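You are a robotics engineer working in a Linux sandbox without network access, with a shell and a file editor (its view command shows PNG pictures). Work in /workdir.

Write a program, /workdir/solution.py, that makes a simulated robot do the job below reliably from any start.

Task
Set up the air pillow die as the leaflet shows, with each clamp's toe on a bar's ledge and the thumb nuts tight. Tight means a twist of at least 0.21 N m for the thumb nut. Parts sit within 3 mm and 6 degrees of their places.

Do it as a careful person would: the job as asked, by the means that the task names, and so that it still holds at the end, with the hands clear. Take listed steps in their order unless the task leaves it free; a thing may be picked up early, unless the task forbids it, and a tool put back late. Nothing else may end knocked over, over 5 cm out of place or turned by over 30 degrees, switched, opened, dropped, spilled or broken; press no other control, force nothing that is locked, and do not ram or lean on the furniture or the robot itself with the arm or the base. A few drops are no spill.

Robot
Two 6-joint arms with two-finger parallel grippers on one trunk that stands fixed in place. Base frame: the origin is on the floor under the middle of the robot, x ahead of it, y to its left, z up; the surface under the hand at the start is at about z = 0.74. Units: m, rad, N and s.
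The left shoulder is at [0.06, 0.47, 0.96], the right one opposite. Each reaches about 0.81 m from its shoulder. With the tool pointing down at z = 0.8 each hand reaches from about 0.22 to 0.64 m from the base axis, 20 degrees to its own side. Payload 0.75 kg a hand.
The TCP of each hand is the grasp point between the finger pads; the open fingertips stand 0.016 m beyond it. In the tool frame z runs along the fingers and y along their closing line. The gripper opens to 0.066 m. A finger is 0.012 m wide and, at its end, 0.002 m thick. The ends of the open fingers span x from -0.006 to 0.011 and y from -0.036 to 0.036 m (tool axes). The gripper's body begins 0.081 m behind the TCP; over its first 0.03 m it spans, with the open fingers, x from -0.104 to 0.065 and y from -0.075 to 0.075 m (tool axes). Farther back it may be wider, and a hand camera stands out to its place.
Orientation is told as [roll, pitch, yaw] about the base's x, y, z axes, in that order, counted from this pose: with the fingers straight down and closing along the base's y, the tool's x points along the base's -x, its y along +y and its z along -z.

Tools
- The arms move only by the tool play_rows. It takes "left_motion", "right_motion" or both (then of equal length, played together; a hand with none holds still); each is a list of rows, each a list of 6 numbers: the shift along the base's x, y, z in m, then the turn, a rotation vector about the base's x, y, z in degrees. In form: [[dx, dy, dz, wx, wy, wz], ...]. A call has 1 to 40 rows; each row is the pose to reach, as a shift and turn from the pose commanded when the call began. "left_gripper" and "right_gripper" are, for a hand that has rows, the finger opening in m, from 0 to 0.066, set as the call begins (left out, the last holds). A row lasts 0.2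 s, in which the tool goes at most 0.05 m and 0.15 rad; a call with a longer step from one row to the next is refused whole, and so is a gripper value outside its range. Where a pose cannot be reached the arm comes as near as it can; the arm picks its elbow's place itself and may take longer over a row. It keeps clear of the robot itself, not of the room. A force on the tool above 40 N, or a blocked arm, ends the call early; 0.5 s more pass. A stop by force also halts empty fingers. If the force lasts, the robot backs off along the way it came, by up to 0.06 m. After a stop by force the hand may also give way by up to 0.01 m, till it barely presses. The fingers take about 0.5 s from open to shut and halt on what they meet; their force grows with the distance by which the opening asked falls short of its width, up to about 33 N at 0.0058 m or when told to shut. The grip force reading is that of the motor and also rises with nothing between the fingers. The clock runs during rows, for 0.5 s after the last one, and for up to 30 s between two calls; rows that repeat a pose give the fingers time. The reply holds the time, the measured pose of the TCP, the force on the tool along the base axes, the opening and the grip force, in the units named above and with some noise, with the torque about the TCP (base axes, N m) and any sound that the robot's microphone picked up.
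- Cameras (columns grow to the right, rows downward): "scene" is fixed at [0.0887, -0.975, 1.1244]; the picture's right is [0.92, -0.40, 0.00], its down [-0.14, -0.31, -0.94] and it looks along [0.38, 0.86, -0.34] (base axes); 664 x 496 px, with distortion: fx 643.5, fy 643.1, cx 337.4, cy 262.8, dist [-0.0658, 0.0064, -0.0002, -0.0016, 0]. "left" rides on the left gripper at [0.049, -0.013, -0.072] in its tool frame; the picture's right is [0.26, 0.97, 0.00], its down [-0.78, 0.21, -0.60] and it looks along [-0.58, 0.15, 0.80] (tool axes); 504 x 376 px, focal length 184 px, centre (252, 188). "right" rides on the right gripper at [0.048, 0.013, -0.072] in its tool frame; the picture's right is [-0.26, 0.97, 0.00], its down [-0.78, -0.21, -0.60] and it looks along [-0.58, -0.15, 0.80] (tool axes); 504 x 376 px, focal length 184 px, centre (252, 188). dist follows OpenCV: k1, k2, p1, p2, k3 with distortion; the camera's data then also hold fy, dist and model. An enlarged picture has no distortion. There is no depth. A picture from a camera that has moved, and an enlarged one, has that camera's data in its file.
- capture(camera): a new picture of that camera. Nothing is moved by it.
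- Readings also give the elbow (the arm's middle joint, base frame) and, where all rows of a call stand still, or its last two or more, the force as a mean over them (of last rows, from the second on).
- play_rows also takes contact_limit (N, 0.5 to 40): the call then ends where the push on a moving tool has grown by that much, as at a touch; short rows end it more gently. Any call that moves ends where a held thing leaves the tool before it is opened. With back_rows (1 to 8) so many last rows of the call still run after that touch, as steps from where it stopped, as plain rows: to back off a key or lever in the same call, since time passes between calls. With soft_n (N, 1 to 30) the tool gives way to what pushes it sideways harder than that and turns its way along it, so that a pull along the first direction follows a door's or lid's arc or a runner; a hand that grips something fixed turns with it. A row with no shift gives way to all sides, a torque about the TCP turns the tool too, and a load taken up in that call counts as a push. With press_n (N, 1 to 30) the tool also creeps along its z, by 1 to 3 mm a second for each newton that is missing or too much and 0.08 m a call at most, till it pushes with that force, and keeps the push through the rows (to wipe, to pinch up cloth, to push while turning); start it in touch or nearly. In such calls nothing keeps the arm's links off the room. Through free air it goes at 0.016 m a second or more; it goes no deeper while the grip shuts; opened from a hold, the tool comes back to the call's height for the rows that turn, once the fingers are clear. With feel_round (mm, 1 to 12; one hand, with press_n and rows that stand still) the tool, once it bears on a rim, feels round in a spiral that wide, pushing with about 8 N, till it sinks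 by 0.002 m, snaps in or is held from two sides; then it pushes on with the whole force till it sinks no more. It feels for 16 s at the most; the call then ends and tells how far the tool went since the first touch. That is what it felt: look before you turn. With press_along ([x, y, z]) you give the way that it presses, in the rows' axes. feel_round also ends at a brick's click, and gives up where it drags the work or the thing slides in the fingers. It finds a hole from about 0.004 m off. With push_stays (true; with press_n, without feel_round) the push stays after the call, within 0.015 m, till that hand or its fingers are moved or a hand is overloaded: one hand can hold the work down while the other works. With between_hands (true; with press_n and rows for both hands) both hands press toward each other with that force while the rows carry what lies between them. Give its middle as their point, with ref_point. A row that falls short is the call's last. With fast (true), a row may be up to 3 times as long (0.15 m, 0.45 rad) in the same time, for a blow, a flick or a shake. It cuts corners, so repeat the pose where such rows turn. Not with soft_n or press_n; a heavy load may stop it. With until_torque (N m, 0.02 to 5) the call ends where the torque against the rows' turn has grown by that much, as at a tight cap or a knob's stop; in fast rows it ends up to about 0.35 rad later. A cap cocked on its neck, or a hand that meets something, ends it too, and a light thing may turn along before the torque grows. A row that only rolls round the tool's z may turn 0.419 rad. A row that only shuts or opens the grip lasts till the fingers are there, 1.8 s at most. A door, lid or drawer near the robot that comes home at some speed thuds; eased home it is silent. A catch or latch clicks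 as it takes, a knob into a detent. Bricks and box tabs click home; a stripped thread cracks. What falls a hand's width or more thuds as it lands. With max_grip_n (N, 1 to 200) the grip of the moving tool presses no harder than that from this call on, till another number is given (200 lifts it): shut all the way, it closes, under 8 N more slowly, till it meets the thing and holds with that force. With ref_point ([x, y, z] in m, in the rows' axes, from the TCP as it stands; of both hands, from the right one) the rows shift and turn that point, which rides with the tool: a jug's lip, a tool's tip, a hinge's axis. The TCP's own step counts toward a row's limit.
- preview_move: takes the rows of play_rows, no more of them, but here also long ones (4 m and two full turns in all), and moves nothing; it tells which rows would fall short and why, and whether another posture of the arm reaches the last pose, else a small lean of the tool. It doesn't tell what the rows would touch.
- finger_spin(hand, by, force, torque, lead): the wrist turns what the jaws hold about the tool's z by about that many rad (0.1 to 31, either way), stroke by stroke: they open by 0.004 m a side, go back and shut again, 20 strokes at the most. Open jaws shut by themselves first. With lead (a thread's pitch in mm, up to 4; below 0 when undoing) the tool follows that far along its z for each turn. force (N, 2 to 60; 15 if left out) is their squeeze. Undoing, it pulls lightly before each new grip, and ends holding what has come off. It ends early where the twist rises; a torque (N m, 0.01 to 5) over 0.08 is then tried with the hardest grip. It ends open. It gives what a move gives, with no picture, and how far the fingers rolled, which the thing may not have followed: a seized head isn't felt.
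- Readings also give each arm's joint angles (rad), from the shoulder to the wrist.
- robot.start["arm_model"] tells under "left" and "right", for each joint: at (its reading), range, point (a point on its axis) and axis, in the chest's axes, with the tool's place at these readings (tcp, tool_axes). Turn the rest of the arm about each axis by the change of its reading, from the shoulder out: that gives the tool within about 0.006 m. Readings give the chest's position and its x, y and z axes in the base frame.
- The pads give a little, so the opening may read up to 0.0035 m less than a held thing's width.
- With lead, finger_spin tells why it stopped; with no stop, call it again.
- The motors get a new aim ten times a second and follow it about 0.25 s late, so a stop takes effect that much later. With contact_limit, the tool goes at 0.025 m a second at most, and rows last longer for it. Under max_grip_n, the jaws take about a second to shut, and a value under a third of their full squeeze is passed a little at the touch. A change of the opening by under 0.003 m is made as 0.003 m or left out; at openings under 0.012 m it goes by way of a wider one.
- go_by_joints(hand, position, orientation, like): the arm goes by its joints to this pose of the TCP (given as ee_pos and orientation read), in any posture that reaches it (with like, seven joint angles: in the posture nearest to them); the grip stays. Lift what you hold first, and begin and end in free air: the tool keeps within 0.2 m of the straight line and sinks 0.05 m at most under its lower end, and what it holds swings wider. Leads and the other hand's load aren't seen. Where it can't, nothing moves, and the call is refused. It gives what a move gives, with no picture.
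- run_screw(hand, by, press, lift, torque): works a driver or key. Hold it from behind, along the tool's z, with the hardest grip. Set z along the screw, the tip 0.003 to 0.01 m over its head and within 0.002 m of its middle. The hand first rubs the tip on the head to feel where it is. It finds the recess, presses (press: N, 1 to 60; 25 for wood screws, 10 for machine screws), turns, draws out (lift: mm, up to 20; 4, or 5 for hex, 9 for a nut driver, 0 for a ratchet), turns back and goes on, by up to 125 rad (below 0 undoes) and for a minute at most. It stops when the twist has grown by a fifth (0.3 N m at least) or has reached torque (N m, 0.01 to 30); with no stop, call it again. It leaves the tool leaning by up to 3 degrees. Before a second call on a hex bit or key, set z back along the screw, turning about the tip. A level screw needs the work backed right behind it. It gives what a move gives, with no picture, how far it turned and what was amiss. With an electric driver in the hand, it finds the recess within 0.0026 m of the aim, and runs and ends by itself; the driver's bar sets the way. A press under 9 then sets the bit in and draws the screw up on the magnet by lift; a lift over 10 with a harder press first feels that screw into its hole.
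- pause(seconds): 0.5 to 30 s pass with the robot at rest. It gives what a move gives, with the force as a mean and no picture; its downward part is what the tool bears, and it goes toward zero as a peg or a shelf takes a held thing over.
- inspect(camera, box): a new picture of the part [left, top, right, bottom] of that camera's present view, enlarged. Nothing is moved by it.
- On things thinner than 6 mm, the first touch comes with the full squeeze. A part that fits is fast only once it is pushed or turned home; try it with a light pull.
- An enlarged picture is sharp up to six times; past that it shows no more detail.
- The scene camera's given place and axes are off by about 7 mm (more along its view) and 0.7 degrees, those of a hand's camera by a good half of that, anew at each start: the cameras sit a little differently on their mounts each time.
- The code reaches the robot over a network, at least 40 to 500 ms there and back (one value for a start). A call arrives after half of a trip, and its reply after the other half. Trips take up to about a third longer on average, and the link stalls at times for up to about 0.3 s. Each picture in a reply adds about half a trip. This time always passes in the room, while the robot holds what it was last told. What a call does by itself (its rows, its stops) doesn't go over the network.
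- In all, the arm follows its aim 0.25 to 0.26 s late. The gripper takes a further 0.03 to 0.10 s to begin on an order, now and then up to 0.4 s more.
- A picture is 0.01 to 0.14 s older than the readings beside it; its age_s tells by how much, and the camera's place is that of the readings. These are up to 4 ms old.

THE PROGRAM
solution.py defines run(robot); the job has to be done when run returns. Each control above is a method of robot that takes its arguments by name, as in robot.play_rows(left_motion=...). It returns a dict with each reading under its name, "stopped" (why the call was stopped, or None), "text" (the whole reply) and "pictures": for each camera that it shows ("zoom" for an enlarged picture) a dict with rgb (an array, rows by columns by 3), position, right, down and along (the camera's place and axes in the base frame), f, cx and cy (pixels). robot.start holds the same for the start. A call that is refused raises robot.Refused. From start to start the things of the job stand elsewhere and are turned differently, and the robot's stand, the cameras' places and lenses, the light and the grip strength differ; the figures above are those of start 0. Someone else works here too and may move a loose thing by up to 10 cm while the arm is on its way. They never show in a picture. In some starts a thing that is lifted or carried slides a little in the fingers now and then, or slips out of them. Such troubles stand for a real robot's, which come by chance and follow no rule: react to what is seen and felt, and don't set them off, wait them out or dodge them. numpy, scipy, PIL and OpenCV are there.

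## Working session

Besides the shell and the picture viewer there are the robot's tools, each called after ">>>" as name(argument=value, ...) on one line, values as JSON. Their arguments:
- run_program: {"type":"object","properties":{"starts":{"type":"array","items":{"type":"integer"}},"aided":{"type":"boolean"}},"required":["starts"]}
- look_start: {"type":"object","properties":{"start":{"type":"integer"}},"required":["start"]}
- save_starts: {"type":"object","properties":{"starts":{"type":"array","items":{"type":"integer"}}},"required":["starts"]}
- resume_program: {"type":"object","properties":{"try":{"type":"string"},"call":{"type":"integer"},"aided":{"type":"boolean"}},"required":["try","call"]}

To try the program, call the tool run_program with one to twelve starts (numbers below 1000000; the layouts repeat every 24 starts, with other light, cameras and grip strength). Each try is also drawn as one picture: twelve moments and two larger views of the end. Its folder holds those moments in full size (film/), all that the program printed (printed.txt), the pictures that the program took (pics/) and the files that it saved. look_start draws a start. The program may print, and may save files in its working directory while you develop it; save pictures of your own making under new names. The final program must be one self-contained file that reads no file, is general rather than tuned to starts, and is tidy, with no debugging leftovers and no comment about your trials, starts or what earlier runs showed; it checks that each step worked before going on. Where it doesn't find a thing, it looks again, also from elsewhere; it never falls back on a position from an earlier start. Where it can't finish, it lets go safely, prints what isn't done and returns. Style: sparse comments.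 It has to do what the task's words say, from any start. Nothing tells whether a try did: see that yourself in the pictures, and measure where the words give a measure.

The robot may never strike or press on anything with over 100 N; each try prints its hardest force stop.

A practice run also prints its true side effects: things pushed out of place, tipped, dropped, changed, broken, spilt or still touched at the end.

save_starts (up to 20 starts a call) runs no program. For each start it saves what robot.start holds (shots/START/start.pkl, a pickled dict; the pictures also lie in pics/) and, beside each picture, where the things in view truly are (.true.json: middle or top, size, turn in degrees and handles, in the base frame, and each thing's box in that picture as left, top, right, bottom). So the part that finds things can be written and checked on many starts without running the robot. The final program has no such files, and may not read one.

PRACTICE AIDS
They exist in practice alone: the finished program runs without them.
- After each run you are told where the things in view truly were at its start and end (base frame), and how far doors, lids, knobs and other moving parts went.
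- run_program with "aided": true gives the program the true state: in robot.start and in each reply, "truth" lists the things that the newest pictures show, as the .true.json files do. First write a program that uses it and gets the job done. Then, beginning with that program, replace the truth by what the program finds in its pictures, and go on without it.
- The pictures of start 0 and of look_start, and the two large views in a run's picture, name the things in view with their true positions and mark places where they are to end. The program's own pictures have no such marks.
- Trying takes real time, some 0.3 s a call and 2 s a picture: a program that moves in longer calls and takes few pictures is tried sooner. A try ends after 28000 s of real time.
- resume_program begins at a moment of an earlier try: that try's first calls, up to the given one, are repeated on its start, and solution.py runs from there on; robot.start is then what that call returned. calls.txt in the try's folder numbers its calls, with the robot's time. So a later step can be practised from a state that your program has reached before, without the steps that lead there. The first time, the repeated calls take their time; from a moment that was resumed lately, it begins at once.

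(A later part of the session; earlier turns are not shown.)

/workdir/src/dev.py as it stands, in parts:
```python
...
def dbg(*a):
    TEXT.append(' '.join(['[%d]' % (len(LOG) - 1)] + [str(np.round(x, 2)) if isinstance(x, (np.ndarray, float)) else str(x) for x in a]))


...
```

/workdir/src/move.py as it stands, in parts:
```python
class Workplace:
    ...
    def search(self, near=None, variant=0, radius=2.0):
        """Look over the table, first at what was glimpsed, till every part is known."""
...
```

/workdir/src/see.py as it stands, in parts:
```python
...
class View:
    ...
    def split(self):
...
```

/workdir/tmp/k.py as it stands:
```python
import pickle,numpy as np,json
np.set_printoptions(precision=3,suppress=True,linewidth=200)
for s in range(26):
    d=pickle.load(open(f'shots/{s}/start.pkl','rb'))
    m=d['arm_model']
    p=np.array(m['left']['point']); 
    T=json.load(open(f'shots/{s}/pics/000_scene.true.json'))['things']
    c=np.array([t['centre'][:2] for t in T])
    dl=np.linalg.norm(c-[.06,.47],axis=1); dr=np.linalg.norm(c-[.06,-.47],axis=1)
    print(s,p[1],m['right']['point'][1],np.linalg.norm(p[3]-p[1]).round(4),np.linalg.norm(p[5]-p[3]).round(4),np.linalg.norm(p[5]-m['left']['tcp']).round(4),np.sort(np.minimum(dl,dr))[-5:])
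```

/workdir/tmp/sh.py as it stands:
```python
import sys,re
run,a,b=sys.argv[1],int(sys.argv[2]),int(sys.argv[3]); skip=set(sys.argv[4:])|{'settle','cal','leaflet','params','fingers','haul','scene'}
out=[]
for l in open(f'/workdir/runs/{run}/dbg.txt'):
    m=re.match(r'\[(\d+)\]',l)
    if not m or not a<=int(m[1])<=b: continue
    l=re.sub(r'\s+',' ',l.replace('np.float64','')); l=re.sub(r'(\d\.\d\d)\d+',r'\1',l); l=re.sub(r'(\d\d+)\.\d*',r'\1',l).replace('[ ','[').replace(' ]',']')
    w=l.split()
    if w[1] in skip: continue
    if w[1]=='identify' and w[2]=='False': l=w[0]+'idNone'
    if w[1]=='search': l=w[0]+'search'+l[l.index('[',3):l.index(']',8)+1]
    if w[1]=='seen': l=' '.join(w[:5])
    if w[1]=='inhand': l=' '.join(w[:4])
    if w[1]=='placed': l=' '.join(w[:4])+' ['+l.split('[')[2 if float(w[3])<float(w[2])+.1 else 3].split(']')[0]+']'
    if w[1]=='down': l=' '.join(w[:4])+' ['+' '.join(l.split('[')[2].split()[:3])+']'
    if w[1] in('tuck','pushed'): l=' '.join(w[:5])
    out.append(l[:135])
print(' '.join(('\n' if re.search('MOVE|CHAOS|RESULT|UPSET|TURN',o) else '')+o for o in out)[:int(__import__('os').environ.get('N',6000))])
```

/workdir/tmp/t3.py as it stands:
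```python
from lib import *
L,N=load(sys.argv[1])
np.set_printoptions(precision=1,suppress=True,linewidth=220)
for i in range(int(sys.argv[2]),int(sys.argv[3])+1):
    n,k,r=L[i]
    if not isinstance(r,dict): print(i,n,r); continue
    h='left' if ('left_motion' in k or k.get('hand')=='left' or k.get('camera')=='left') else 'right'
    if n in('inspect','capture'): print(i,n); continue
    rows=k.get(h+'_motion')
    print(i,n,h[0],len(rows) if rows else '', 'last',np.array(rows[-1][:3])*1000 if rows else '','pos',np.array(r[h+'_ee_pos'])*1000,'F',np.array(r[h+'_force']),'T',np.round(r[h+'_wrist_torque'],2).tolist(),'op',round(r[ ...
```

```bash
cd /workdir && sed -n 150,291p src/see.py
```

```text
        if mislaid:
            turns = np.tile(np.eye(4), (300 if kind in ROUND else 1500, 1, 1))
            turns[:, :3, :3] = Rotation.random(len(turns), random_state=0).as_matrix()
            leaning += guesses(view, kind, grounded(kind, turns), blob, free, 12)
    best = max([g[0] for g in flat + leaning], default=0)
    flat = [g for g in flat if g[0] > 0.75 * best]
    return ([Part(kind, where) for _, kind, where in flat]
            + [Part(kind, where, False) for _, kind, where in flat + leaning if kind in view.bench.mislaid])


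def alike(a, b):
    axes = [2] if a.kind in ROUND else [0, 2]
    return a.flat == b.flat and norm(a.centre - b.centre) < 0.004 and np.abs(a.pose - b.pose)[:3, axes].max() < 0.15


def identify(view, blob, brass):
    """The part that a blob of the wide picture shows, or None."""
    bench, found = view.bench, []
    close = View(bench, view.arm, zoom_box(view.pic, np.argwhere(blob)[:, ::-1], 1.6)).split()
    pic, about = close.pic, bench.missing() + [p.kind for p in bench.loose()]
    colour, told = close.mask("ring" if brass else "nut")
    for mesh, t in close.others():
        told = told & ~grown(silhouette(pic, mesh, t), 3)
    near = sample(grown(blob, 2).astype(np.uint8), view.pic.project(pic.rays(np.indices(pic.size).T))) > 0
    blob, free = colour & told & near, told & ~colour
    kinds = [k for k in COUNT if (k in BRASS) == brass and k in about and blob.sum() > 200]
    for part in candidates(close, kinds, blob, free):
        fit = close.fit(part, part.pose, freedom(part), 0.004 if part.flat else 0.006)
        part.pose = fit.t
        shape = silhouette(pic, part.mesh, inv(close.cam) @ fit.t) > 0
        whole = pic.shows(pic.project(apply(inv(close.cam) @ fit.t, part.mesh.verts)), 5).mean()
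        cover = (shape & blob).sum() / (blob.sum() + 1.5 * (shape & free).sum())
        sure = whole > (0.99 if part.kind in BARS else 0.8) and (shape & told).sum() > 0.5 * shape.sum()
        worth = fit.score + cover - 0.08 * (not part.flat) - 0.05 * (part.kind not in bench.missing())
        worth -= min(40 * bench.sunk(part), 0.12)
        keep("guess", kind=part.kind, t=fit.t, score=fit.score, worth=worth, whole=whole, cam=close.cam, flat=part.flat)  #DBG
        found.append((worth, sure and fit.score > 0.45 and (part.kind != "short" or cover > 0.72), part))
    found.sort(key=lambda f: -f[0])
    worth, sure, best = found[0] if found else (0, False, None)
    dbg("identify", sure and worth > 1.15 and (best.kind, best.flat), best and best.centre * 1000, best and best.pose[2, :3], best and math.degrees(heading(best.pose)), worth)  #DBG
    if best: keep("fit", kind=best.kind, t=inv(close.cam) @ best.pose)  #DBG
    if sure and worth > 1.15 + 0.25 * any(norm(best.centre - place) < 0.015 for place in bench.ghosts):
        rivals = []
        for part in (p for w, _, p in found if p.kind == best.kind in bench.mislaid and w > worth - 0.45):
            rivals += [part] * (not any(alike(part, other) for other in rivals))
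        best.rivals = [(p.pose, p.flat) for p in rivals[:12]]
        return best


def scan(view):
    """Forget loose parts that have gone from their places, and add the ones that are new."""
    bench, pic, eye = view.bench, view.split().pic, inv(view.cam)
    shapes = {p: silhouette(pic, p.mesh, eye @ p.pose) > 0 for p in bench.parts}
    known = np.zeros_like(view.open)
    if view.arm.held:
        known = grown(silhouette(pic, view.arm.held.mesh, view.arm.tool @ inv(view.arm.grasp)), 8)
    piles = sum(shapes.values(), known.astype(int))
    for part, shape in shapes.items():
        colour, told = view.mask(part.kind)
        seen = shape & told & (piles == 1) & (~view.plate_mask | (part.kind in BRASS and bench.level(part.centre) > TABLE))
        steep = min(2 * (view.cam[2, 3] - TABLE), 0.45) > norm(part.centre - view.cam[:3, 3])
        if part.seat is None and steep and seen.sum() > max(60, 0.4 * shape.sum()) and colour[seen].mean() < 0.25:
            dbg("gone", part.kind, part.centre * 1000, colour[seen].mean())  #DBG
            bench.lose(part)
        else:
            known |= grown(shape, 2 + 0.002 * pic.f / max(apply(eye, part.centre)[2], 0.05))
    rays = view.ground - view.cam[:3, 3]
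    depth, fall = rays @ view.cam[:3, 2], -rays[..., 2] / norm(rays)
    clear = view.open & (fall > 0.55) & (norm(rays) < 0.55)
    edges = cv2.morphologyEx(pic.tone, cv2.MORPH_GRADIENT, np.ones((5, 5))).max(2) / 4
    likely = view.bare | view.top & bool(bench.mislaid - set(BRASS))
    for brass, colour in ((True, view.brass), (False, view.steel & likely)):
        count, labels = cv2.connectedComponents(cv2.morphologyEx((colour & ~known).astype(np.uint8), cv2.MORPH_OPEN, np.ones((3, 3))))
        for blob in (labels == k for k in range(1, count)):
            area = ((depth[blob] / pic.f) ** 2 * depth[blob] / norm(rays[blob]) / fall[blob]).sum()
            rim = grown(blob, 3) & ~blob
            if 1.6e-4 < area < 0.012 and clear[blob].mean() > 0.5 and (brass or np.median(edges[rim]) > 5):
                whole = pic.hidden[rim].mean() < 0.2 and view.open[rim].mean() > 0.55 and blob[2:-2, 2:-2].sum() == blob.sum()
                part = identify(view, blob, brass) if whole else None
                if part:
                    bench.add(part)
                elif brass or likely[rim].mean() > 0.6:
                    bench.leads.append(on_level(pic, view.cam, np.argwhere(blob).mean(0)[::-1], TABLE + 0.01))
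    return clear & ((fall > 0.8) | ~view.plate_mask)


def sight_plate(view):
    """Teach the arm where its camera is; tells whether the plate was seen."""
    arm, pic, cam, plate = view.arm, view.pic, view.cam, MESH["plate"]
    guess, doubt, others = inv(cam), 5 * arm.doubt(arm.q), view.others()
    spread = np.sqrt(np.diag(doubt))
    blur = pic.f * (spread[3:].max() + spread[:3].max() / max(cam[2, 3], 0.05))

    def refine(t, reach):
        return fit_edges([pic], plate, t, doubt, others, reach, guess, cam[:3, 3])

    fit = refine(guess, (max(min(blur, 8), 3), 3, 2))
    if blur > 8 and fit.score < 0.75:
        seeds = [s for roll in np.linspace(-0.15, 0.15, 7) for s in slide_search(pic, plate, rz(roll) @ guess, min(blur, 80))]
        seeds.sort(key=lambda s: -s[0])
        fit = max([fit] + [refine(t, (16, 12, 8, 4, 2)) for _, t in seeds[:8]], key=lambda f: f.score)
        fit = max([fit] + [refine(t, (8, 4, 2)) for _, t in slide_search(pic, plate, fit.t, 20)], key=lambda f: f.score)
    miss = apart(fit.t, guess, cam[:3, 3])
    chi = miss @ inv(doubt) @ miss
    good = fit.count > 70 and (fit.score > 0.62 and chi < 12 or fit.score > 0.5 and chi < 3 and blur < 8)
    keep("plate", hand=arm.hand, q=arm.q, fit=fit, cam=cam, good=good, load=arm.load, tcp=apply(inv(fit.t), arm.tool[:3, 3]) - arm.pose[:3, 3])  #DBG
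    if not good and fit.count > 70: dbg("plate?", fit.score, fit.count, miss * 1000)  #DBG
    if good:
        arm.learn(arm.q, fit)
    return good


def sight_fingers(arm):
    """Measure how the camera sits on the gripper."""
    wide, close = (Picture(arm.shot(box)) for box in (None, (168, 100, 336, 226)))
    mesh, pivot = fingers_mesh(arm.opening), arm.eye0[:3, 3]
    fit = fit_edges([wide], mesh, arm.tool, [0.004] * 6, reach=(16, 12, 8, 4), pivot=pivot, gap=4)
    fit = fit_edges([wide, close], mesh, fit.t, [0.004] * 6, reach=(8, 4, 2, 2), prior=arm.tool, pivot=pivot, gap=4)
    dbg("fingers", arm.hand, fit.score, apart(fit.t, arm.tool, pivot) * 1000)  #DBG
    if fit.score > 0.8:
        arm.tool, arm.eye0 = fit.t, inv(fit.t)
        arm.adopt(arm.params)
    return fit.score > 0.8


def find_plate(pic):
    """The plate's pose in the scene camera's frame."""
    plate = MESH["plate"]
    seeds = [s for x in (0.4, 0.56) for y in (-0.15, -0.05, 0.05, 0.15)
             for s in slide_search(pic, plate, inv(pic.told) @ shift(x, y, 0.74 - TABLE), 70, count=2)]
    seeds.sort(key=lambda s: -s[0])
    return max((fit_edges([pic], plate, t, [0.06] * 3 + [0.015, 0.015, 0.025], reach=(12, 8, 4, 2))
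                for _, t in seeds[:8]), key=lambda f: f.score)


def find_leaflet(pic, cam, starts, spread, others=()):
    mesh, eye = MESH["leaflet"], inv(cam)
    fits = [fit_edges([pic], mesh, eye @ t, [spread, spread, 0.003, 0.008, 0.008, 4 * spread], others, (16, 10, 6, 3), pivot=np.zeros(3))
            for t in starts]
    best = max(fits, key=lambda f: f.score)
    best.t = cam @ best.t
    return best
```

```bash
cd /workdir && cat tmp/zz.py; cd tmp; python t3.py 033_start157 380 416 | cut -c1-150; cd ..; python tmp/zz.py 033_start157 366r 379r 382r 392r 415r 597r
```

```text
exec(open('/workdir/tmp/lib.py').read())
ims=[]; D={}
for a in sys.argv[1:]:
    if '_' in a: L,N=D.setdefault(a,None) or load(a); r=a.split('start')[1]; continue
    raw=a.endswith('r'); c=int(a.rstrip('r'))
    items=[(MESH[n['kind']],n['t']) for n in N if n['call']==c and n['tag']=='fit'][-1:]
    ims.append(draw(Picture(shot(L,c)),[] if raw else items,1,f'{r}:{c}'))
sheet(ims,'tmp/a.png',cols=4 if len(ims)<13 else 6,w=504 if len(ims)<13 else 336)
380 inspect
381 play_rows r 16 last [-232.7 -309.3  123. ] pos [ 330.  -421.1 1000. ] F [2.2 0.6 0.6] T [0.05, 0.15, -0.06] op 65.9 
382 play_rows l 14 last [ 242.2 -333.8 -161.6] pos [568.5  88.3 827.2] F [-6.8  4.1  0.3] T [-0.14, -0.22, 0.09] op 65.9 
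383 capture
384 inspect
385 play_rows l 6 last [  1.    0.3 -32.8] pos [569.4  89.4 793. ] F [ 1.8 -1.6 -0.7] T [-0.01, 0.1, 0.04] op 24.2 
386 inspect
387 play_rows l 5 last [ 0.2 -0.4 -8.3] pos [570.2  88.6 788.2] F [-3.2  2.8 -0.4] T [-0.07, -0.21, -0.05] op 24.2 
388 play_rows l 4 last [ 0.   0.3 -0.5] pos [569.   89.5 784.7] F [-4.7  2.  -0.6] T [0.0, -0.14, -0.05] op 24.2 
389 play_rows l 1 last [0. 0. 0.] pos [569.2  89.4 785.7] F [-5.9  4.7 -0.4] T [-0.26, -0.2, 0.12] op 12.9 
390 play_rows l 8 last [-2.  -1.2 54.2] pos [567.8  89.6 834.5] F [ 6.7 -4.7 -3.1] T [0.13, 0.22, 0.0] op 12.5 
391 inspect
392 play_rows l 3 last [ 2.3 -2.  -0.1] pos [569.3  85.9 835.2] F [ 4.6 -2.1 -2.1] T [0.1, 0.11, -0.01] op 12.5 
393 capture
394 inspect
395 play_rows l 4 last [  2.9   2.1 -10.7] pos [571.9  87.8 823.9] F [-3.2  2.  -3.1] T [-0.17, -0.18, 0.03] op 12.5 
396 play_rows l 3 last [0.3 0.2 0.3] pos [571.8  87.5 823.4] F [ 1.1 -0.8 -3.5] T [-0.16, -0.14, 0.06] op 12.5 
397 play_rows l 3 last [ 0.1  0.2 -0. ] pos [571.9  88.5 823.6] F [ 1.8 -0.9 -2.9] T [0.12, 0.13, -0.03] op 12.5 
398 play_rows l 5 last [  0.8  -0.1 -18.1] pos [574.7  87.2 816.4] F [-11.2   7.2   0.2] T [-0.18, -0.18, 0.02] op 12.5 
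399 play_rows l 4 last [-0.2  0.  -0.7] pos [575.1  87.  816.3] F [-1.9  2.3  2.3] T [-0.1, -0.16, 0.02] op 12.5 
400 play_rows l 4 last [ 0.   0.1 -0.6] pos [575.2  87.  816.1] F [-3.1  1.   2.6] T [-0.07, -0.07, -0.04] op 12.5 
401 play_rows l 5 last [ -1.9  -2.1 -10.2] pos [572.1  89.3 793.3] F [ 0.9 -0.8 -3.7] T [-0.17, -0.17, 0.05] op 12.5 
402 play_rows l 4 last [-0.1 -0.3  0.5] pos [571.6  88.8 793.2] F [ 9.6 -7.  -3.8] T [0.13, 0.1, -0.02] op 12.5 
403 play_rows l 4 last [-0.1 -0.3  0.4] pos [572.9  88.6 797.8] F [ 8.5 -5.8 -2.3] T [0.11, 0.22, -0.03] op 12.5 
404 play_rows l 3 last [-0.3 -0.1 -0.5] pos [570.8  88.8 795.3] F [-6.8  4.9 -3.7] T [-0.1, -0.22, 0.04] op 12.5 
405 play_rows l 3 last [0.  0.  0.1] pos [571.   88.  797.5] F [-0.5  0.2 -1.5] T [0.05, 0.01, -0.01] op 12.5 
406 play_rows l 3 last [ 0.1 -0.1  0.1] pos [572.2  88.1 795.2] F [ 2.  -1.9 -3.5] T [-0.01, -0.12, 0.02] op 12.5 
407 play_rows l 3 last [-0.1 -0.  -0. ] pos [570.8  88.3 794.8] F [ 2.6 -1.2 -3.3] T [0.12, 0.22, -0.08] op 12.5 
408 play_rows l 3 last [ 0.1 -0.   0.4] pos [571.6  88.3 797.1] F [-6.8  4.6 -2.3] T [-0.07, -0.25, 0.0] op 12.5 
409 play_rows l 3 last [ 0.  -0.1  0. ] pos [571.   87.7 794.1] F [ 6.4 -4.3 -3.3] T [0.06, 0.22, 0.0] op 12.5 
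410 play_rows l 6 last [  0.5  -0.  -14.6] pos [571.7  86.7 785.3] F [-1.4  1.4 -0.6] T [0.11, 0.06, -0.07] op 12.5 
411 play_rows l 3 last [-0.1 -0.1  3. ] pos [571.3  87.3 785.4] F [-1.1  0.8 -2.4] T [-0.13, -0.06, 0.06] op 12.5 
412 play_rows l 1 last [0. 0. 0.] pos [571.5  87.3 785.5] F [-1.4  0.2 -1.6] T [-0.02, 0.05, 0.01] op 18.7 
413 play_rows l 7 last [-2.   0.6 35.3] pos [571.8  86.3 824.3] F [-2.7  0.9 -1.9] T [-0.04, -0.21, 0.0] op 18.7 
414 play_rows l 1 last [0. 0. 0.] pos [572.1  87.2 823.9] F [-4.9  4.  -1.8] T [-0.18, -0.16, 0.07] op 65.9 
415 capture
416 inspectTraceback (most recent call last):
  File "/workdir/tmp/zz.py", line 7, in <module>
    ims.append(draw(Picture(shot(L,c)),[] if raw else items,1,f'{r}:{c}'))
                            ~~~~^^^^^
  File "<string>", line 21, in shot
IndexError: list index out of range
```

```bash
cd /workdir && python tmp/zz.py 033_start157 367r 380r 384r 393r 394r 415r 416r 598r
```

```text
(no output)
```

View /workdir/tmp/a.png

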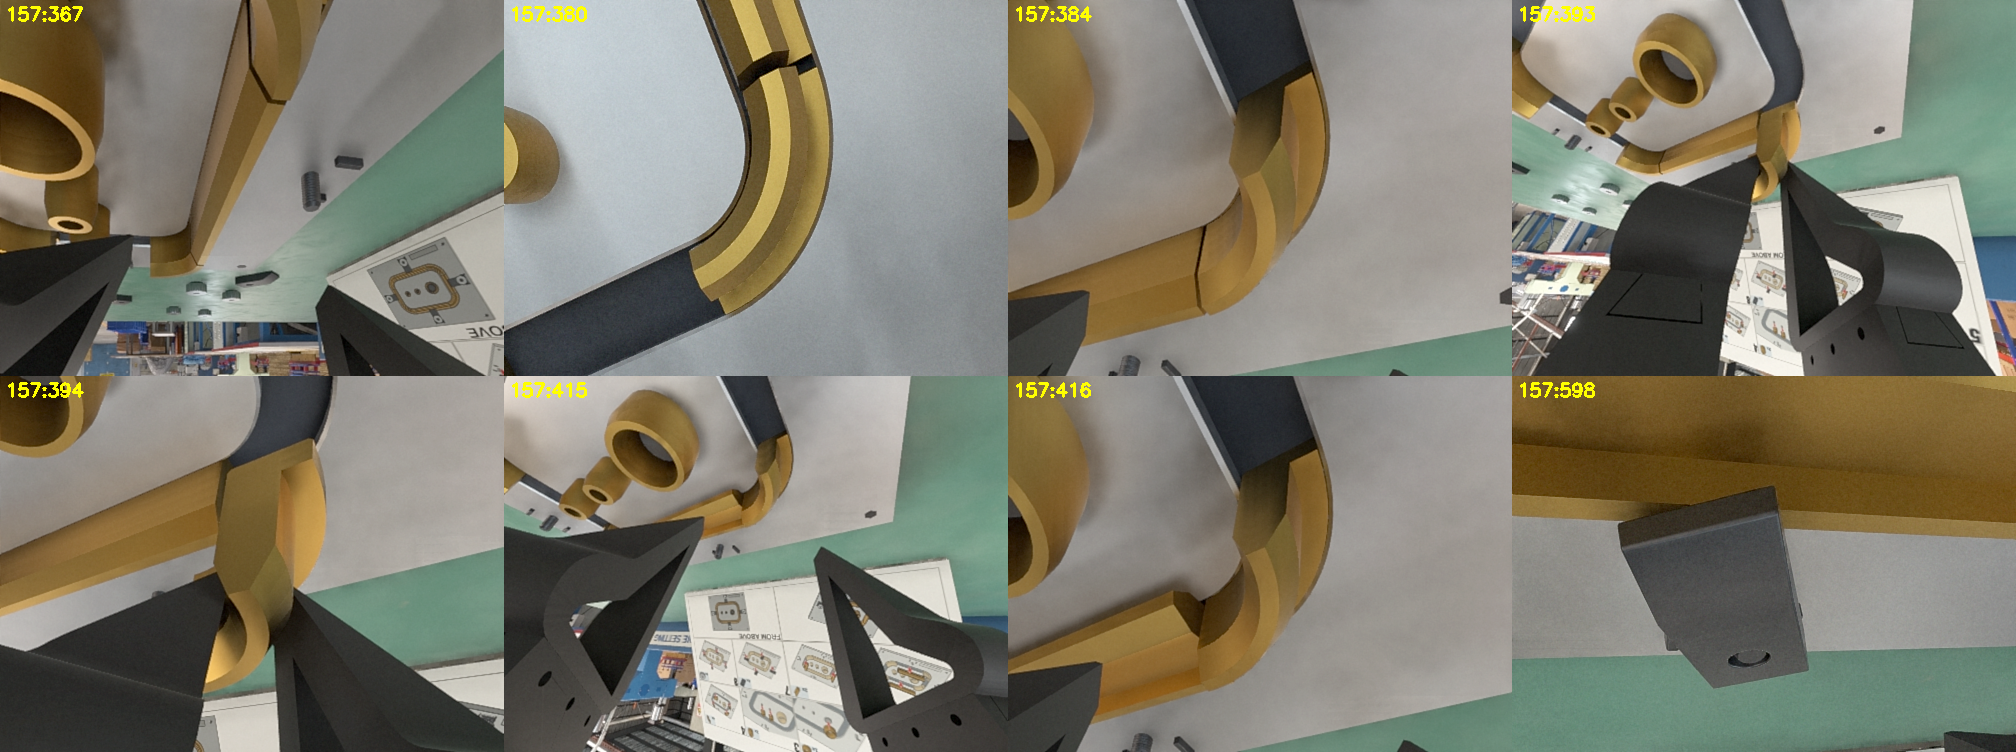

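```bash
cd /workdir && python - <<'E'
import glob,re
for d in sorted(glob.glob('runs/03[23]_*')):
    try: T=open(d+'/dbg.txt').read().replace('np.float64','').split('\n')
    except: continue
    out=[];prev=''
    for l in T:
        if ' placed ' in l: prev=l
        m=re.search(r"MOVE (corner|long|short) \(.*\) \[(.*?)\] \[(.*?)\]",l)
        if m:
            c=[float(x) for x in m[2].split()]
            if abs(c[0])<75 and abs(c[1])<105:
                p=re.findall(r'\[(.*?)\]',prev)
                out.append(l.split()[0]+m[1]+str([round(x) for x in c])+' '+str([round(float(x),1) for x in p[1].split()]))
    print(d[5:],*out[:7],sep='\n    ')
E
cd tmp; N=2500 python sh.py 033_start157 760 1100 seen inhand lower search pushed straighten | tail -c 2500
```

```text
032_start123
    [386]corner[49, -83, 10] [0.3, 0.1, 0.4, 3.6, -1.7, 1.0]
    [421]corner[67, -104, 8] [0.4, -0.2, 0.2, 2.8, -2.7, -4.6]
032_start124
032_start125
    [443]corner[49, 83, 11] [0.5, -1.3, 0.5, 1.3, -3.3, -31.7]
    [667]corner[-47, 84, 11] [0.5, -0.1, 0.4, -0.7, -0.6, -3.3]
032_start126
    [360]corner[49, 83, 11] [-0.2, -0.8, 0.5, -0.5, -1.8, -2.2]
    [394]corner[55, 78, 16] [0.5, 0.8, 0.7, -0.3, -0.8, 5.4]
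032_start127
    [392]corner[-49, 82, 11] [0.5, 1.4, 0.6, -1.6, -2.3, 46.5]
032_start129
032_start130
    [370]corner[49, 83, 11] [-0.0, 0.5, 0.7, -0.1, -1.5, 35.7]
    [533]short[-35, -24, 5] [0.5, 0.5, 0.2, -1.7, -2.2, -0.3]
032_start133
    [422]corner[49, 83, 11] [0.5, 0.3, 0.7, 0.9, -0.6, 4.0]
    [495]long[63, 2, 10] [0.1, -0.3, 0.1, 2.7, -0.7, 9.2]
    [514]long[61, 8, 14] [0.1, -0.3, 0.1, 2.7, -0.7, 9.2]
    [529]long[61, -2, 13] [0.1, -0.3, 0.1, 2.7, -0.7, 9.2]
    [545]long[62, -2, 14] [0.1, -0.3, 0.1, 2.7, -0.7, 9.2]
    [560]long[62, -3, 13] [0.1, -0.3, 0.1, 2.7, -0.7, 9.2]
    [563]long[63, 2, 13] [0.1, -0.3, 0.1, 2.7, -0.7, 9.2]
032_start137
    [401]corner[48, -84, 11] [0.1, 1.0, 0.6, 4.3, -2.3, 29.1]
032_start140
    [215]corner[52, -80, 10] [0.1, 1.1, 0.0, -1.3, -2.6, 25.9]
032_start142
    [457]corner[49, -83, 11] [0.2, -2.3, 0.6, -0.7, -0.0, -67.7]
032_start146
    [444]short[-2, 94, 10] [0.6, 1.2, 0.6, 1.2, -3.1, 39.3]
033_start147
    [384]corner[49, -83, 11] [0.4, -1.0, 0.5, 1.4, -1.5, -31.8]
033_start148
    [430]corner[-49, 83, 11] [-0.1, -0.2, 0.8, -0.4, -3.5, -3.0]
033_start149
033_start152
033_start153
    [432]corner[50, 83, 11] [-0.2, -0.2, 0.1, -0.7, -2.3, 0.4]
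033_start154
    [334]corner[49, 82, 11] [0.5, -0.4, 0.8, -0.7, -1.0, -3.7]
033_start155
    [394]corner[49, -83, 11] [0.1, -3.0, 0.6, -5.0, -0.7, -90.3]
    [504]long[58, 1, 7] [-0.2, 0.2, 0.1, -1.4, -4.8, 1.4]
    [672]corner[51, -80, 10] [0.1, 1.8, 0.7, 2.0, 0.5, 64.4]
    [782]corner[49, 83, 11] [0.3, -1.2, 0.5, -0.5, -0.4, -43.8]
033_start156
    [262]corner[52, 79, 10] [-0.4, -2.4, 0.2, 1.5, -2.2, -72.1]
033_start157
    [380]corner[49, 83, 11] [0.5, 0.2, 0.5, -0.2, -0.2, 2.6]
033_start158
    [444]corner[-47, 84, 10] [0.1, 0.2, 0.7, -0.6, -2.2, -1.4]
    [653]corner[-48, -83, 11] [-0.0, 0.8, 0.5, 2.3, -4.0, 8.3]
    [681]long[-63, -2, 15] [0.2, -0.1, 0.0, -0.5, 0.2, 9.7]
    [684]long[-63, -9, 12] [0.2, -0.1, 0.0, -0.5, 0.2, 9.7]

[764] MOVE clamp None None [102 0. 0.] 1297  [767]idNone [770]idNone [771] placed 0.15 0.82 [-1.18 0.42 6.46 -24 227 -248] [786]idNone [787] placed 0.08 0.67 [-0.57 0.95 5.78 -18 208 -234] [801]idNone [802] placed 0.08 0.68 [-0.83 1.01 5.85 -16 208 -225] [815]idNone [816] placed 0.08 0.66 [-0.76 1.05 5.68 -17 207 -233] [830]idNone [831] placed 0.09 0.67 [-0.6 1.23 5.47 -16 208 -230] [844]idNone [845] placed 0.09 0.65 [-0.62 0.98 5.63 -20 209 -280] [860]idNone [861] placed 0.08 0.63 [-0.55 0.99 5.76 -18 207 -235] [875]idNone [876] placed 0.09 0.65 [-0.73 1. 5.43 -21 208 -280] [890]idNone [891] placed 0.08 0.62 [-0.79 1.01 5.48 -20 207 -282] [905]idNone [906] placed 0.08 0.64 [-0.83 0.96 5.46 -21 209 -282] [921]idNone [922] placed 0.09 0.68 [-0.85 1.2 6.05 -12 203 -187] [936]idNone [937] placed 0.08 0.7 [-0.56 1.04 5.77 -17 209 -230] 
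[937] MOVE clamp None None [102 0. 0.] 1600  [941]idNone [944]idNone [945] placed 0.13 0.69 [-0.89 0.5 6.32 -34 217 -232] [958]idNone [959] placed 0.1 0.69 [-0.65 0.93 5.76 -17 208 -231] [971]idNone [972] placed 0.09 0.68 [-0.86 1.05 5.7 -17 208 -228] [986]idNone [987] placed 0.08 0.69 [-0.66 1.31 5.67 -11 202 -182] [1002]idNone [1003] placed 0.09 0.71 [-0.7 1.08 5.9 -4.66 196 -116] [1017]idNone [1018] placed 0.07 0.73 [-0.22 0.81 6.12 2.6 187 32] [1032] placed 0.1 0.71 [-1.18 -0.29 6.4 1.69 186 -25] [1049]idNone [1050] placed 0.16 0.71 [-0.79 1.04 5.92 11 195 124] [1063] placed 0.13 0.73 [-0.58 -0.91 5.98 15 180 97] [1077] placed 0.16 0.71 [-0.92 -1. 6.18 -1.56 188 -78] [1093]idNone [1094] placed 0.13 0.74 [-0.55 1.25 6.02 9.11 191 91]
```

```bash
cd /workdir && grep -n "MOVE\|sized\|identify ('long" runs/033_start157/dbg.txt | sed -n 22,60p | cut -c1-170 | sed 's/np.float64//g; s/  */ /g'; grep -n "placed" runs/033_start157/dbg.txt | tail -8 | sed 's/  */ /g' | cut -c1-200; tail -5 runs/033_start157/printed.txt; ls runs/033_start157 runs/033_start157/film
```

```text
405:[759] MOVE clamp ('left', False, (6.7), 42, 0.024, 0) [92.96 3.44 12.78] [102. 0. 0.] 1282.9
407:[764] MOVE clamp None None [102. 0. 0.] 1297.4
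511:[937] MOVE clamp None None [102. 0. 0.] 1600.1
603:[1109] MOVE clamp None None [102. 0. 0.] 1912.2
693:[1281] MOVE clamp None None [102. 0. 0.] 2243.5
784:[1445] MOVE clamp ('left', False, (17.6), 39, 0.024, 0) [93.05 3.71 12.69] [102. 0. 0.] 2556.7
789:[1464] sized clamp False [92.8 3.46 12.04] [-0.2 -0.06 0.98] 0 0.77 [(91, 0, [-0.2, -0.1, 1.0]), (19, 0, [-0.1, 0.1, -1.0]), (3, 0, [0.1, -0.1, -1.0]), (-10, 1, [
895:[1659] MOVE clamp ('left', False, (13.7), 39, 0.024, 0) [92.9 3.57 12.95] [102. 0. 0.] 2932.4
910:[1693] sized clamp False [95.62 7.21 11.57] [-0.15 -0.18 0.97] 0 0.69 [(75, 0, [-0.2, -0.2, 1.0]), (16, 0, [-0.1, 0.2, -1.0]), (2, 0, [0.1, -0.2, -1.0]), (-18, 1, [
1039:[2005] MOVE long None None [60. 0. -6.] 3524.1
1043:[2016] identify ('long', False) [58.47 -0.46 6.02] [0.94 0.02 0.34] -2.81 1.63
1046:[2027] sized long False [57.95 0.66 6.18] [0.95 0.01 0.31] 0 0.84 [(147, 0, [0.9, 0.0, 0.3]), (65, 0, [-1.0, -0.0, -0.3]), (48, 0, [-1.0, -0.0, -0.2]), (43, 1, [-1
1048:[2027] MOVE long None None [60. 0. -6.] 3555.4
1050:[2032] MOVE long None None [60. 0. -6.] 3561.5
1052:[2037] MOVE long None None [60. 0. -6.] 3567.2
1054:[2043] MOVE long None None [60. 0. -6.] 3580.8
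1057:[2049] MOVE long None None [60. 0. -6.] 3585.9
1060:[2055] MOVE long None None [60. 0. -6.] 3591.5
1064:[2062] MOVE long None None [60. 0. -6.] 3597.8
1068:[2069] MOVE long None None [60. 0. -6.] 3603.9
1071:[2075] MOVE long None None [60. 0. -6.] 3609.5
1078:[2085] MOVE long None None [60. 0. -6.] 3616.7
1083:[2092] MOVE long None None [60. 0. -6.] 3624.1
1087:[2099] MOVE long None None [60. 0. -6.] 3629.6
1091:[2106] MOVE long None None [60. 0. -6.] 3635.9
1094:[2112] MOVE long None None [60. 0. -6.] 3641.9
1097:[2118] MOVE long None None [60. 0. -6.] 3647.8
1100:[2124] MOVE long None None [60. 0. -6.] 3654.2
1108:[2135] MOVE long None None [60. 0. -6.] 3661.2
1113:[2143] MOVE long None None [60. 0. -6.] 3668.6
1117:[2150] MOVE long None None [60. 0. -6.] 3675.5
1121:[2157] MOVE long None None [60. 0. -6.] 3681.9
1125:[2164] MOVE long None None [60. 0. -6.] 3688.3
1130:[2172] MOVE long None None [60. 0. -6.] 3694.6
1134:[2179] MOVE long None None [60. 0. -6.] 3701.7
1141:[2189] MOVE long None None [60. 0. -6.] 3708.7
1144:[2194] MOVE long None None [60. 0. -6.] 3715.6
1148:[2201] MOVE long None None [60. 0. -6.] 3721.2
1155:[2211] MOVE long None None [60. 0. -6.] 3728.6
1140:[2189] placed 0.18 0.79 370 [ 0.03 1.25 0.01 5.11 27.87 4.69] [ 12.56 -0.12 4.31 13.76 -1225.24 -7.14] 1.0
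1143:[2194] placed 0.2 0.79 368 [ 0.03 1.53 0.07 10.22 27.02 4.4 ] [ 12.41 -0.12 4.61 15.68 -1224.34 -6.99] 1.0
1147:[2201] placed 0.21 0.78 360 [ 0.09 1.36 -0.06 -4.4 26.22 -1.28] [ 12.53 0.17 4.39 13.54 -1226.56 -6.66] 1.0
1154:[2211] placed 0.29 0.78 369 [ 1.59 1.09 -0.03 1.12 -34.78 1.38] [ 12.22 -0.32 3.7 13.82 -1224.69 -5.36] 1.0
1159:[2219] placed 0.18 0.79 369 [ 0.16 1.22 -0.17 0.16 20.44 5.4 ] [ 12.63 -0.13 4.08 13.78 -1223.06 -5.29] 1.0
1167:[2230] placed 0.27 0.78 373 [ 1.97 1.5 0.05 6.66 -41.48 1.2 ] [ 12.51 -0.23 4.14 13.39 -1225.58 -6.22] 1.0
1172:[2238] placed 0.21 0.78 371 [-0.1 1.22 -0. 5.22 30.06 2.6 ] [ 12.46 -0.21 4.16 13.29 -1221.31 -6.07] 1.0
1177:[2246] placed 0.27 0.79 372 [ 1.91 1.4 0.14 10.15 -36.51 0.71] [ 12.46 -0.36 4.29 12.34 -1224.66 -6.44] 1.0
Not done: toe clamps, thumb nuts.
calls 2248 real 3056 cpu 224
runs/033_start157:
calls.txt
dbg.txt
film
film.png
log.pkl
notes.pkl
pics
printed.txt
solution.py

runs/033_start157/film:
00_0s.png
01_95s.png
02_202s.png
03_390s.png
04_749s.png
05_1026s.png
06_1265s.png
07_1727s.png
08_2357s.png
09_2897s.png
10_3383s.png
11_3769s.png
```

```bash
cd /workdir && ls -la runs/033_start157/*.pkl; cat tmp/ed.py tmp/get.py tmp/snap.py tmp/fake.py src/e13.py src/k.py; grep -n "log.pkl" -r tmp/*.py | cut -c1-120 | head -20
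```

```text
-rw-r--r-- 1 agent agent 190237810 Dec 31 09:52 runs/033_start157/log.pkl
-rw-r--r-- 1 agent agent   1084123 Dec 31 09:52 runs/033_start157/notes.pkl
def sub(f,a,b,n=1):
    s=open(f'/workdir/src/{f}.py').read(); assert s.count(a)==n,(f,a,s.count(a)); open(f'/workdir/src/{f}.py','w').write(s.replace(a,b))
def cut(f,a,b,new):
    s=open(f'/workdir/src/{f}.py').read(); assert s.count(a)==1,(a,s.count(a)); i=s.index(a); j=s.index(b,i+1) if b else len(s)
    open(f'/workdir/src/{f}.py','w').write(s[:i]+new+s[j:])
"""state(run, call) -> module, job (cached)"""
import sys,io,os,pickle,contextlib,importlib.util
sys.path.insert(0,'/workdir/tmp')
from fake import *
def state(run,call,path='/workdir/solution.py'):
    f=f'/workdir/tmp/st_{run}_{call}.pkl'
    if not os.path.exists(f):
        made=[]
        def hook(m):
            init=m.Workplace.__init__
            def wrapped(self,*a,**k): made.append(self); init(self,*a,**k)
            m.Workplace.__init__=wrapped
        with contextlib.redirect_stdout(io.StringIO()): m=replay(run,upto=call,hook=hook)
        sys.modules['sol']=m; w=made[0]
        class P(pickle.Pickler):
            def persistent_id(self,o):
                if type(o).__name__=='Logged': return 'robot'
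                if type(o).__name__=='Mesh': return next(k for k,v in m.MESH.items() if v is o)
        with open(f,'wb') as h: P(h).dump(w)
    spec=importlib.util.spec_from_file_location('sol',path); m=importlib.util.module_from_spec(spec); spec.loader.exec_module(m); sys.modules['sol']=m
    class U(pickle.Unpickler):
        def persistent_load(self,i): return None if i=='robot' else m.MESH[i]
    w=U(open(f,'rb')).load()
    for p in w.bench.parts:
        if p.seat is not None: p.seat=next(s for s in m.SEATS[p.kind] if np.allclose(s,p.seat))
    np.set_printoptions(precision=2,suppress=True,linewidth=200)
    return m,w
"""snap.py RUN CALL -> src/state.py : the program's state just after that call."""
import sys,io,pickle,zlib,base64,contextlib
sys.path.insert(0,'/workdir/tmp')
from fake import *
run,call=sys.argv[1],int(sys.argv[2])
made=[]
def hook(m):
    init=m.Workplace.__init__
    def wrapped(self,*a,**k): made.append(self); init(self,*a,**k)
    m.Workplace.__init__=wrapped
    if hasattr(m,'restore'):
        r0=m.restore
        def r1(robot): made.append(r0(robot)); return made[-1]
        m.restore=r1
with contextlib.redirect_stdout(io.StringIO()): m=replay(run,upto=call,hook=hook)
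sys.modules['sol']=m
w=made[0]
for a in w.arms:
    if hasattr(a,'frame'):
        for k in('rgb','tone','maps'): a.frame.__dict__.pop(k,None)
class P(pickle.Pickler):
    def persistent_id(self,o):
        if type(o).__name__=='Logged': return 'robot'
        if type(o).__name__=='Mesh':
            return next(k for k,v in m.MESH.items() if v is o)
b=io.BytesIO(); P(b).dump(w)
open('/workdir/src/state.py','w').write('''

def restore(robot):
    import pickle, zlib, base64, io
    class U(pickle.Unpickler):
        def persistent_load(self, i): return robot if i == 'robot' else MESH[i]
        def find_class(self, mod, name): return globals()[name] if mod == 'sol' else super().find_class(mod, name)
    w = U(io.BytesIO(zlib.decompress(base64.b85decode(%r)))).load()
    return w
''' % base64.b85encode(zlib.compress(b.getvalue())).decode())
print('state at',call,[(p.kind,p.seat is not None) for p in w.bench.parts], w.active and w.active.hand)
"""Replay a run's log against the current solution.py (as long as calls agree)."""
import sys,pickle,cv2,numpy as np,importlib.util
class Stop(BaseException): pass
class Replay:
    class Refused(Exception): pass
    def __init__(self,run,upto=10**9,strict=False):
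        self.L=pickle.load(open(f'/workdir/runs/{run}/log.pkl','rb')); self.start=self.L[0][2]; self.i=0; self.upto=upto; self.strict=strict
    def __getattr__(self,name):
        def call(**k):
            self.i+=1
            if self.i>=len(self.L) or self.i>self.upto: raise Stop('end')
            n,kk,r=self.L[self.i]
            if n!=name: raise Stop(f'diverged at {self.i}: {name} vs {n}')
            if isinstance(r,str): raise self.Refused(r)
            r=dict(r)
            if r.get('pictures'): r['pictures']={c:{**p,'rgb':cv2.imdecode(p['rgb'],1)} for c,p in r['pictures'].items()}
            return r
        return call
def replay(run,path=None,upto=10**9,hook=None):
    spec=importlib.util.spec_from_file_location('sol',path or f'/workdir/runs/{run}/solution.py'); m=importlib.util.module_from_spec(spec); spec.loader.exec_module(m)
    if hook: hook(m)
    try: m.run(Replay(run,upto))
    except Stop as e:
        print('stopped:',e); tb=e.__traceback__; fr=[]
        while tb: fr.append(tb.tb_frame); tb=tb.tb_next
        m.FRAMES={f.f_code.co_name:f.f_locals for f in fr}
    return m
if __name__=='__main__': replay(sys.argv[1],sys.argv[2] if len(sys.argv)>2 else None)


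def run(robot):
    job = restore(robot)
    for arm in job.arms: arm.note(robot.start)
    for p in job.bench.parts:
        if p.seat is not None:
            p.seat = next(s for s in SEATS[p.kind] if np.allclose(s, p.seat))
            p.doubted |= p.kind in DOUBT
    tries = 0
    while job.open_seats() and job.open_seats()[0][0] in KINDS and tries < TRIES:
        tries += 1
        job.attempt(job.advance, *job.open_seats()[0])
KINDS, DOUBT, TRIES = BRASS, ["corner"], 20
tmp/fake.py:7:        self.L=pickle.load(open(f'/workdir/runs/{run}/log.pkl','rb')); self.start=self.L[0][2]; self.i=0; 
tmp/lib.py:19:    return pickle.load(open(d+'/log.pkl','rb')),pickle.load(open(d+'/notes.pkl','rb'))
```

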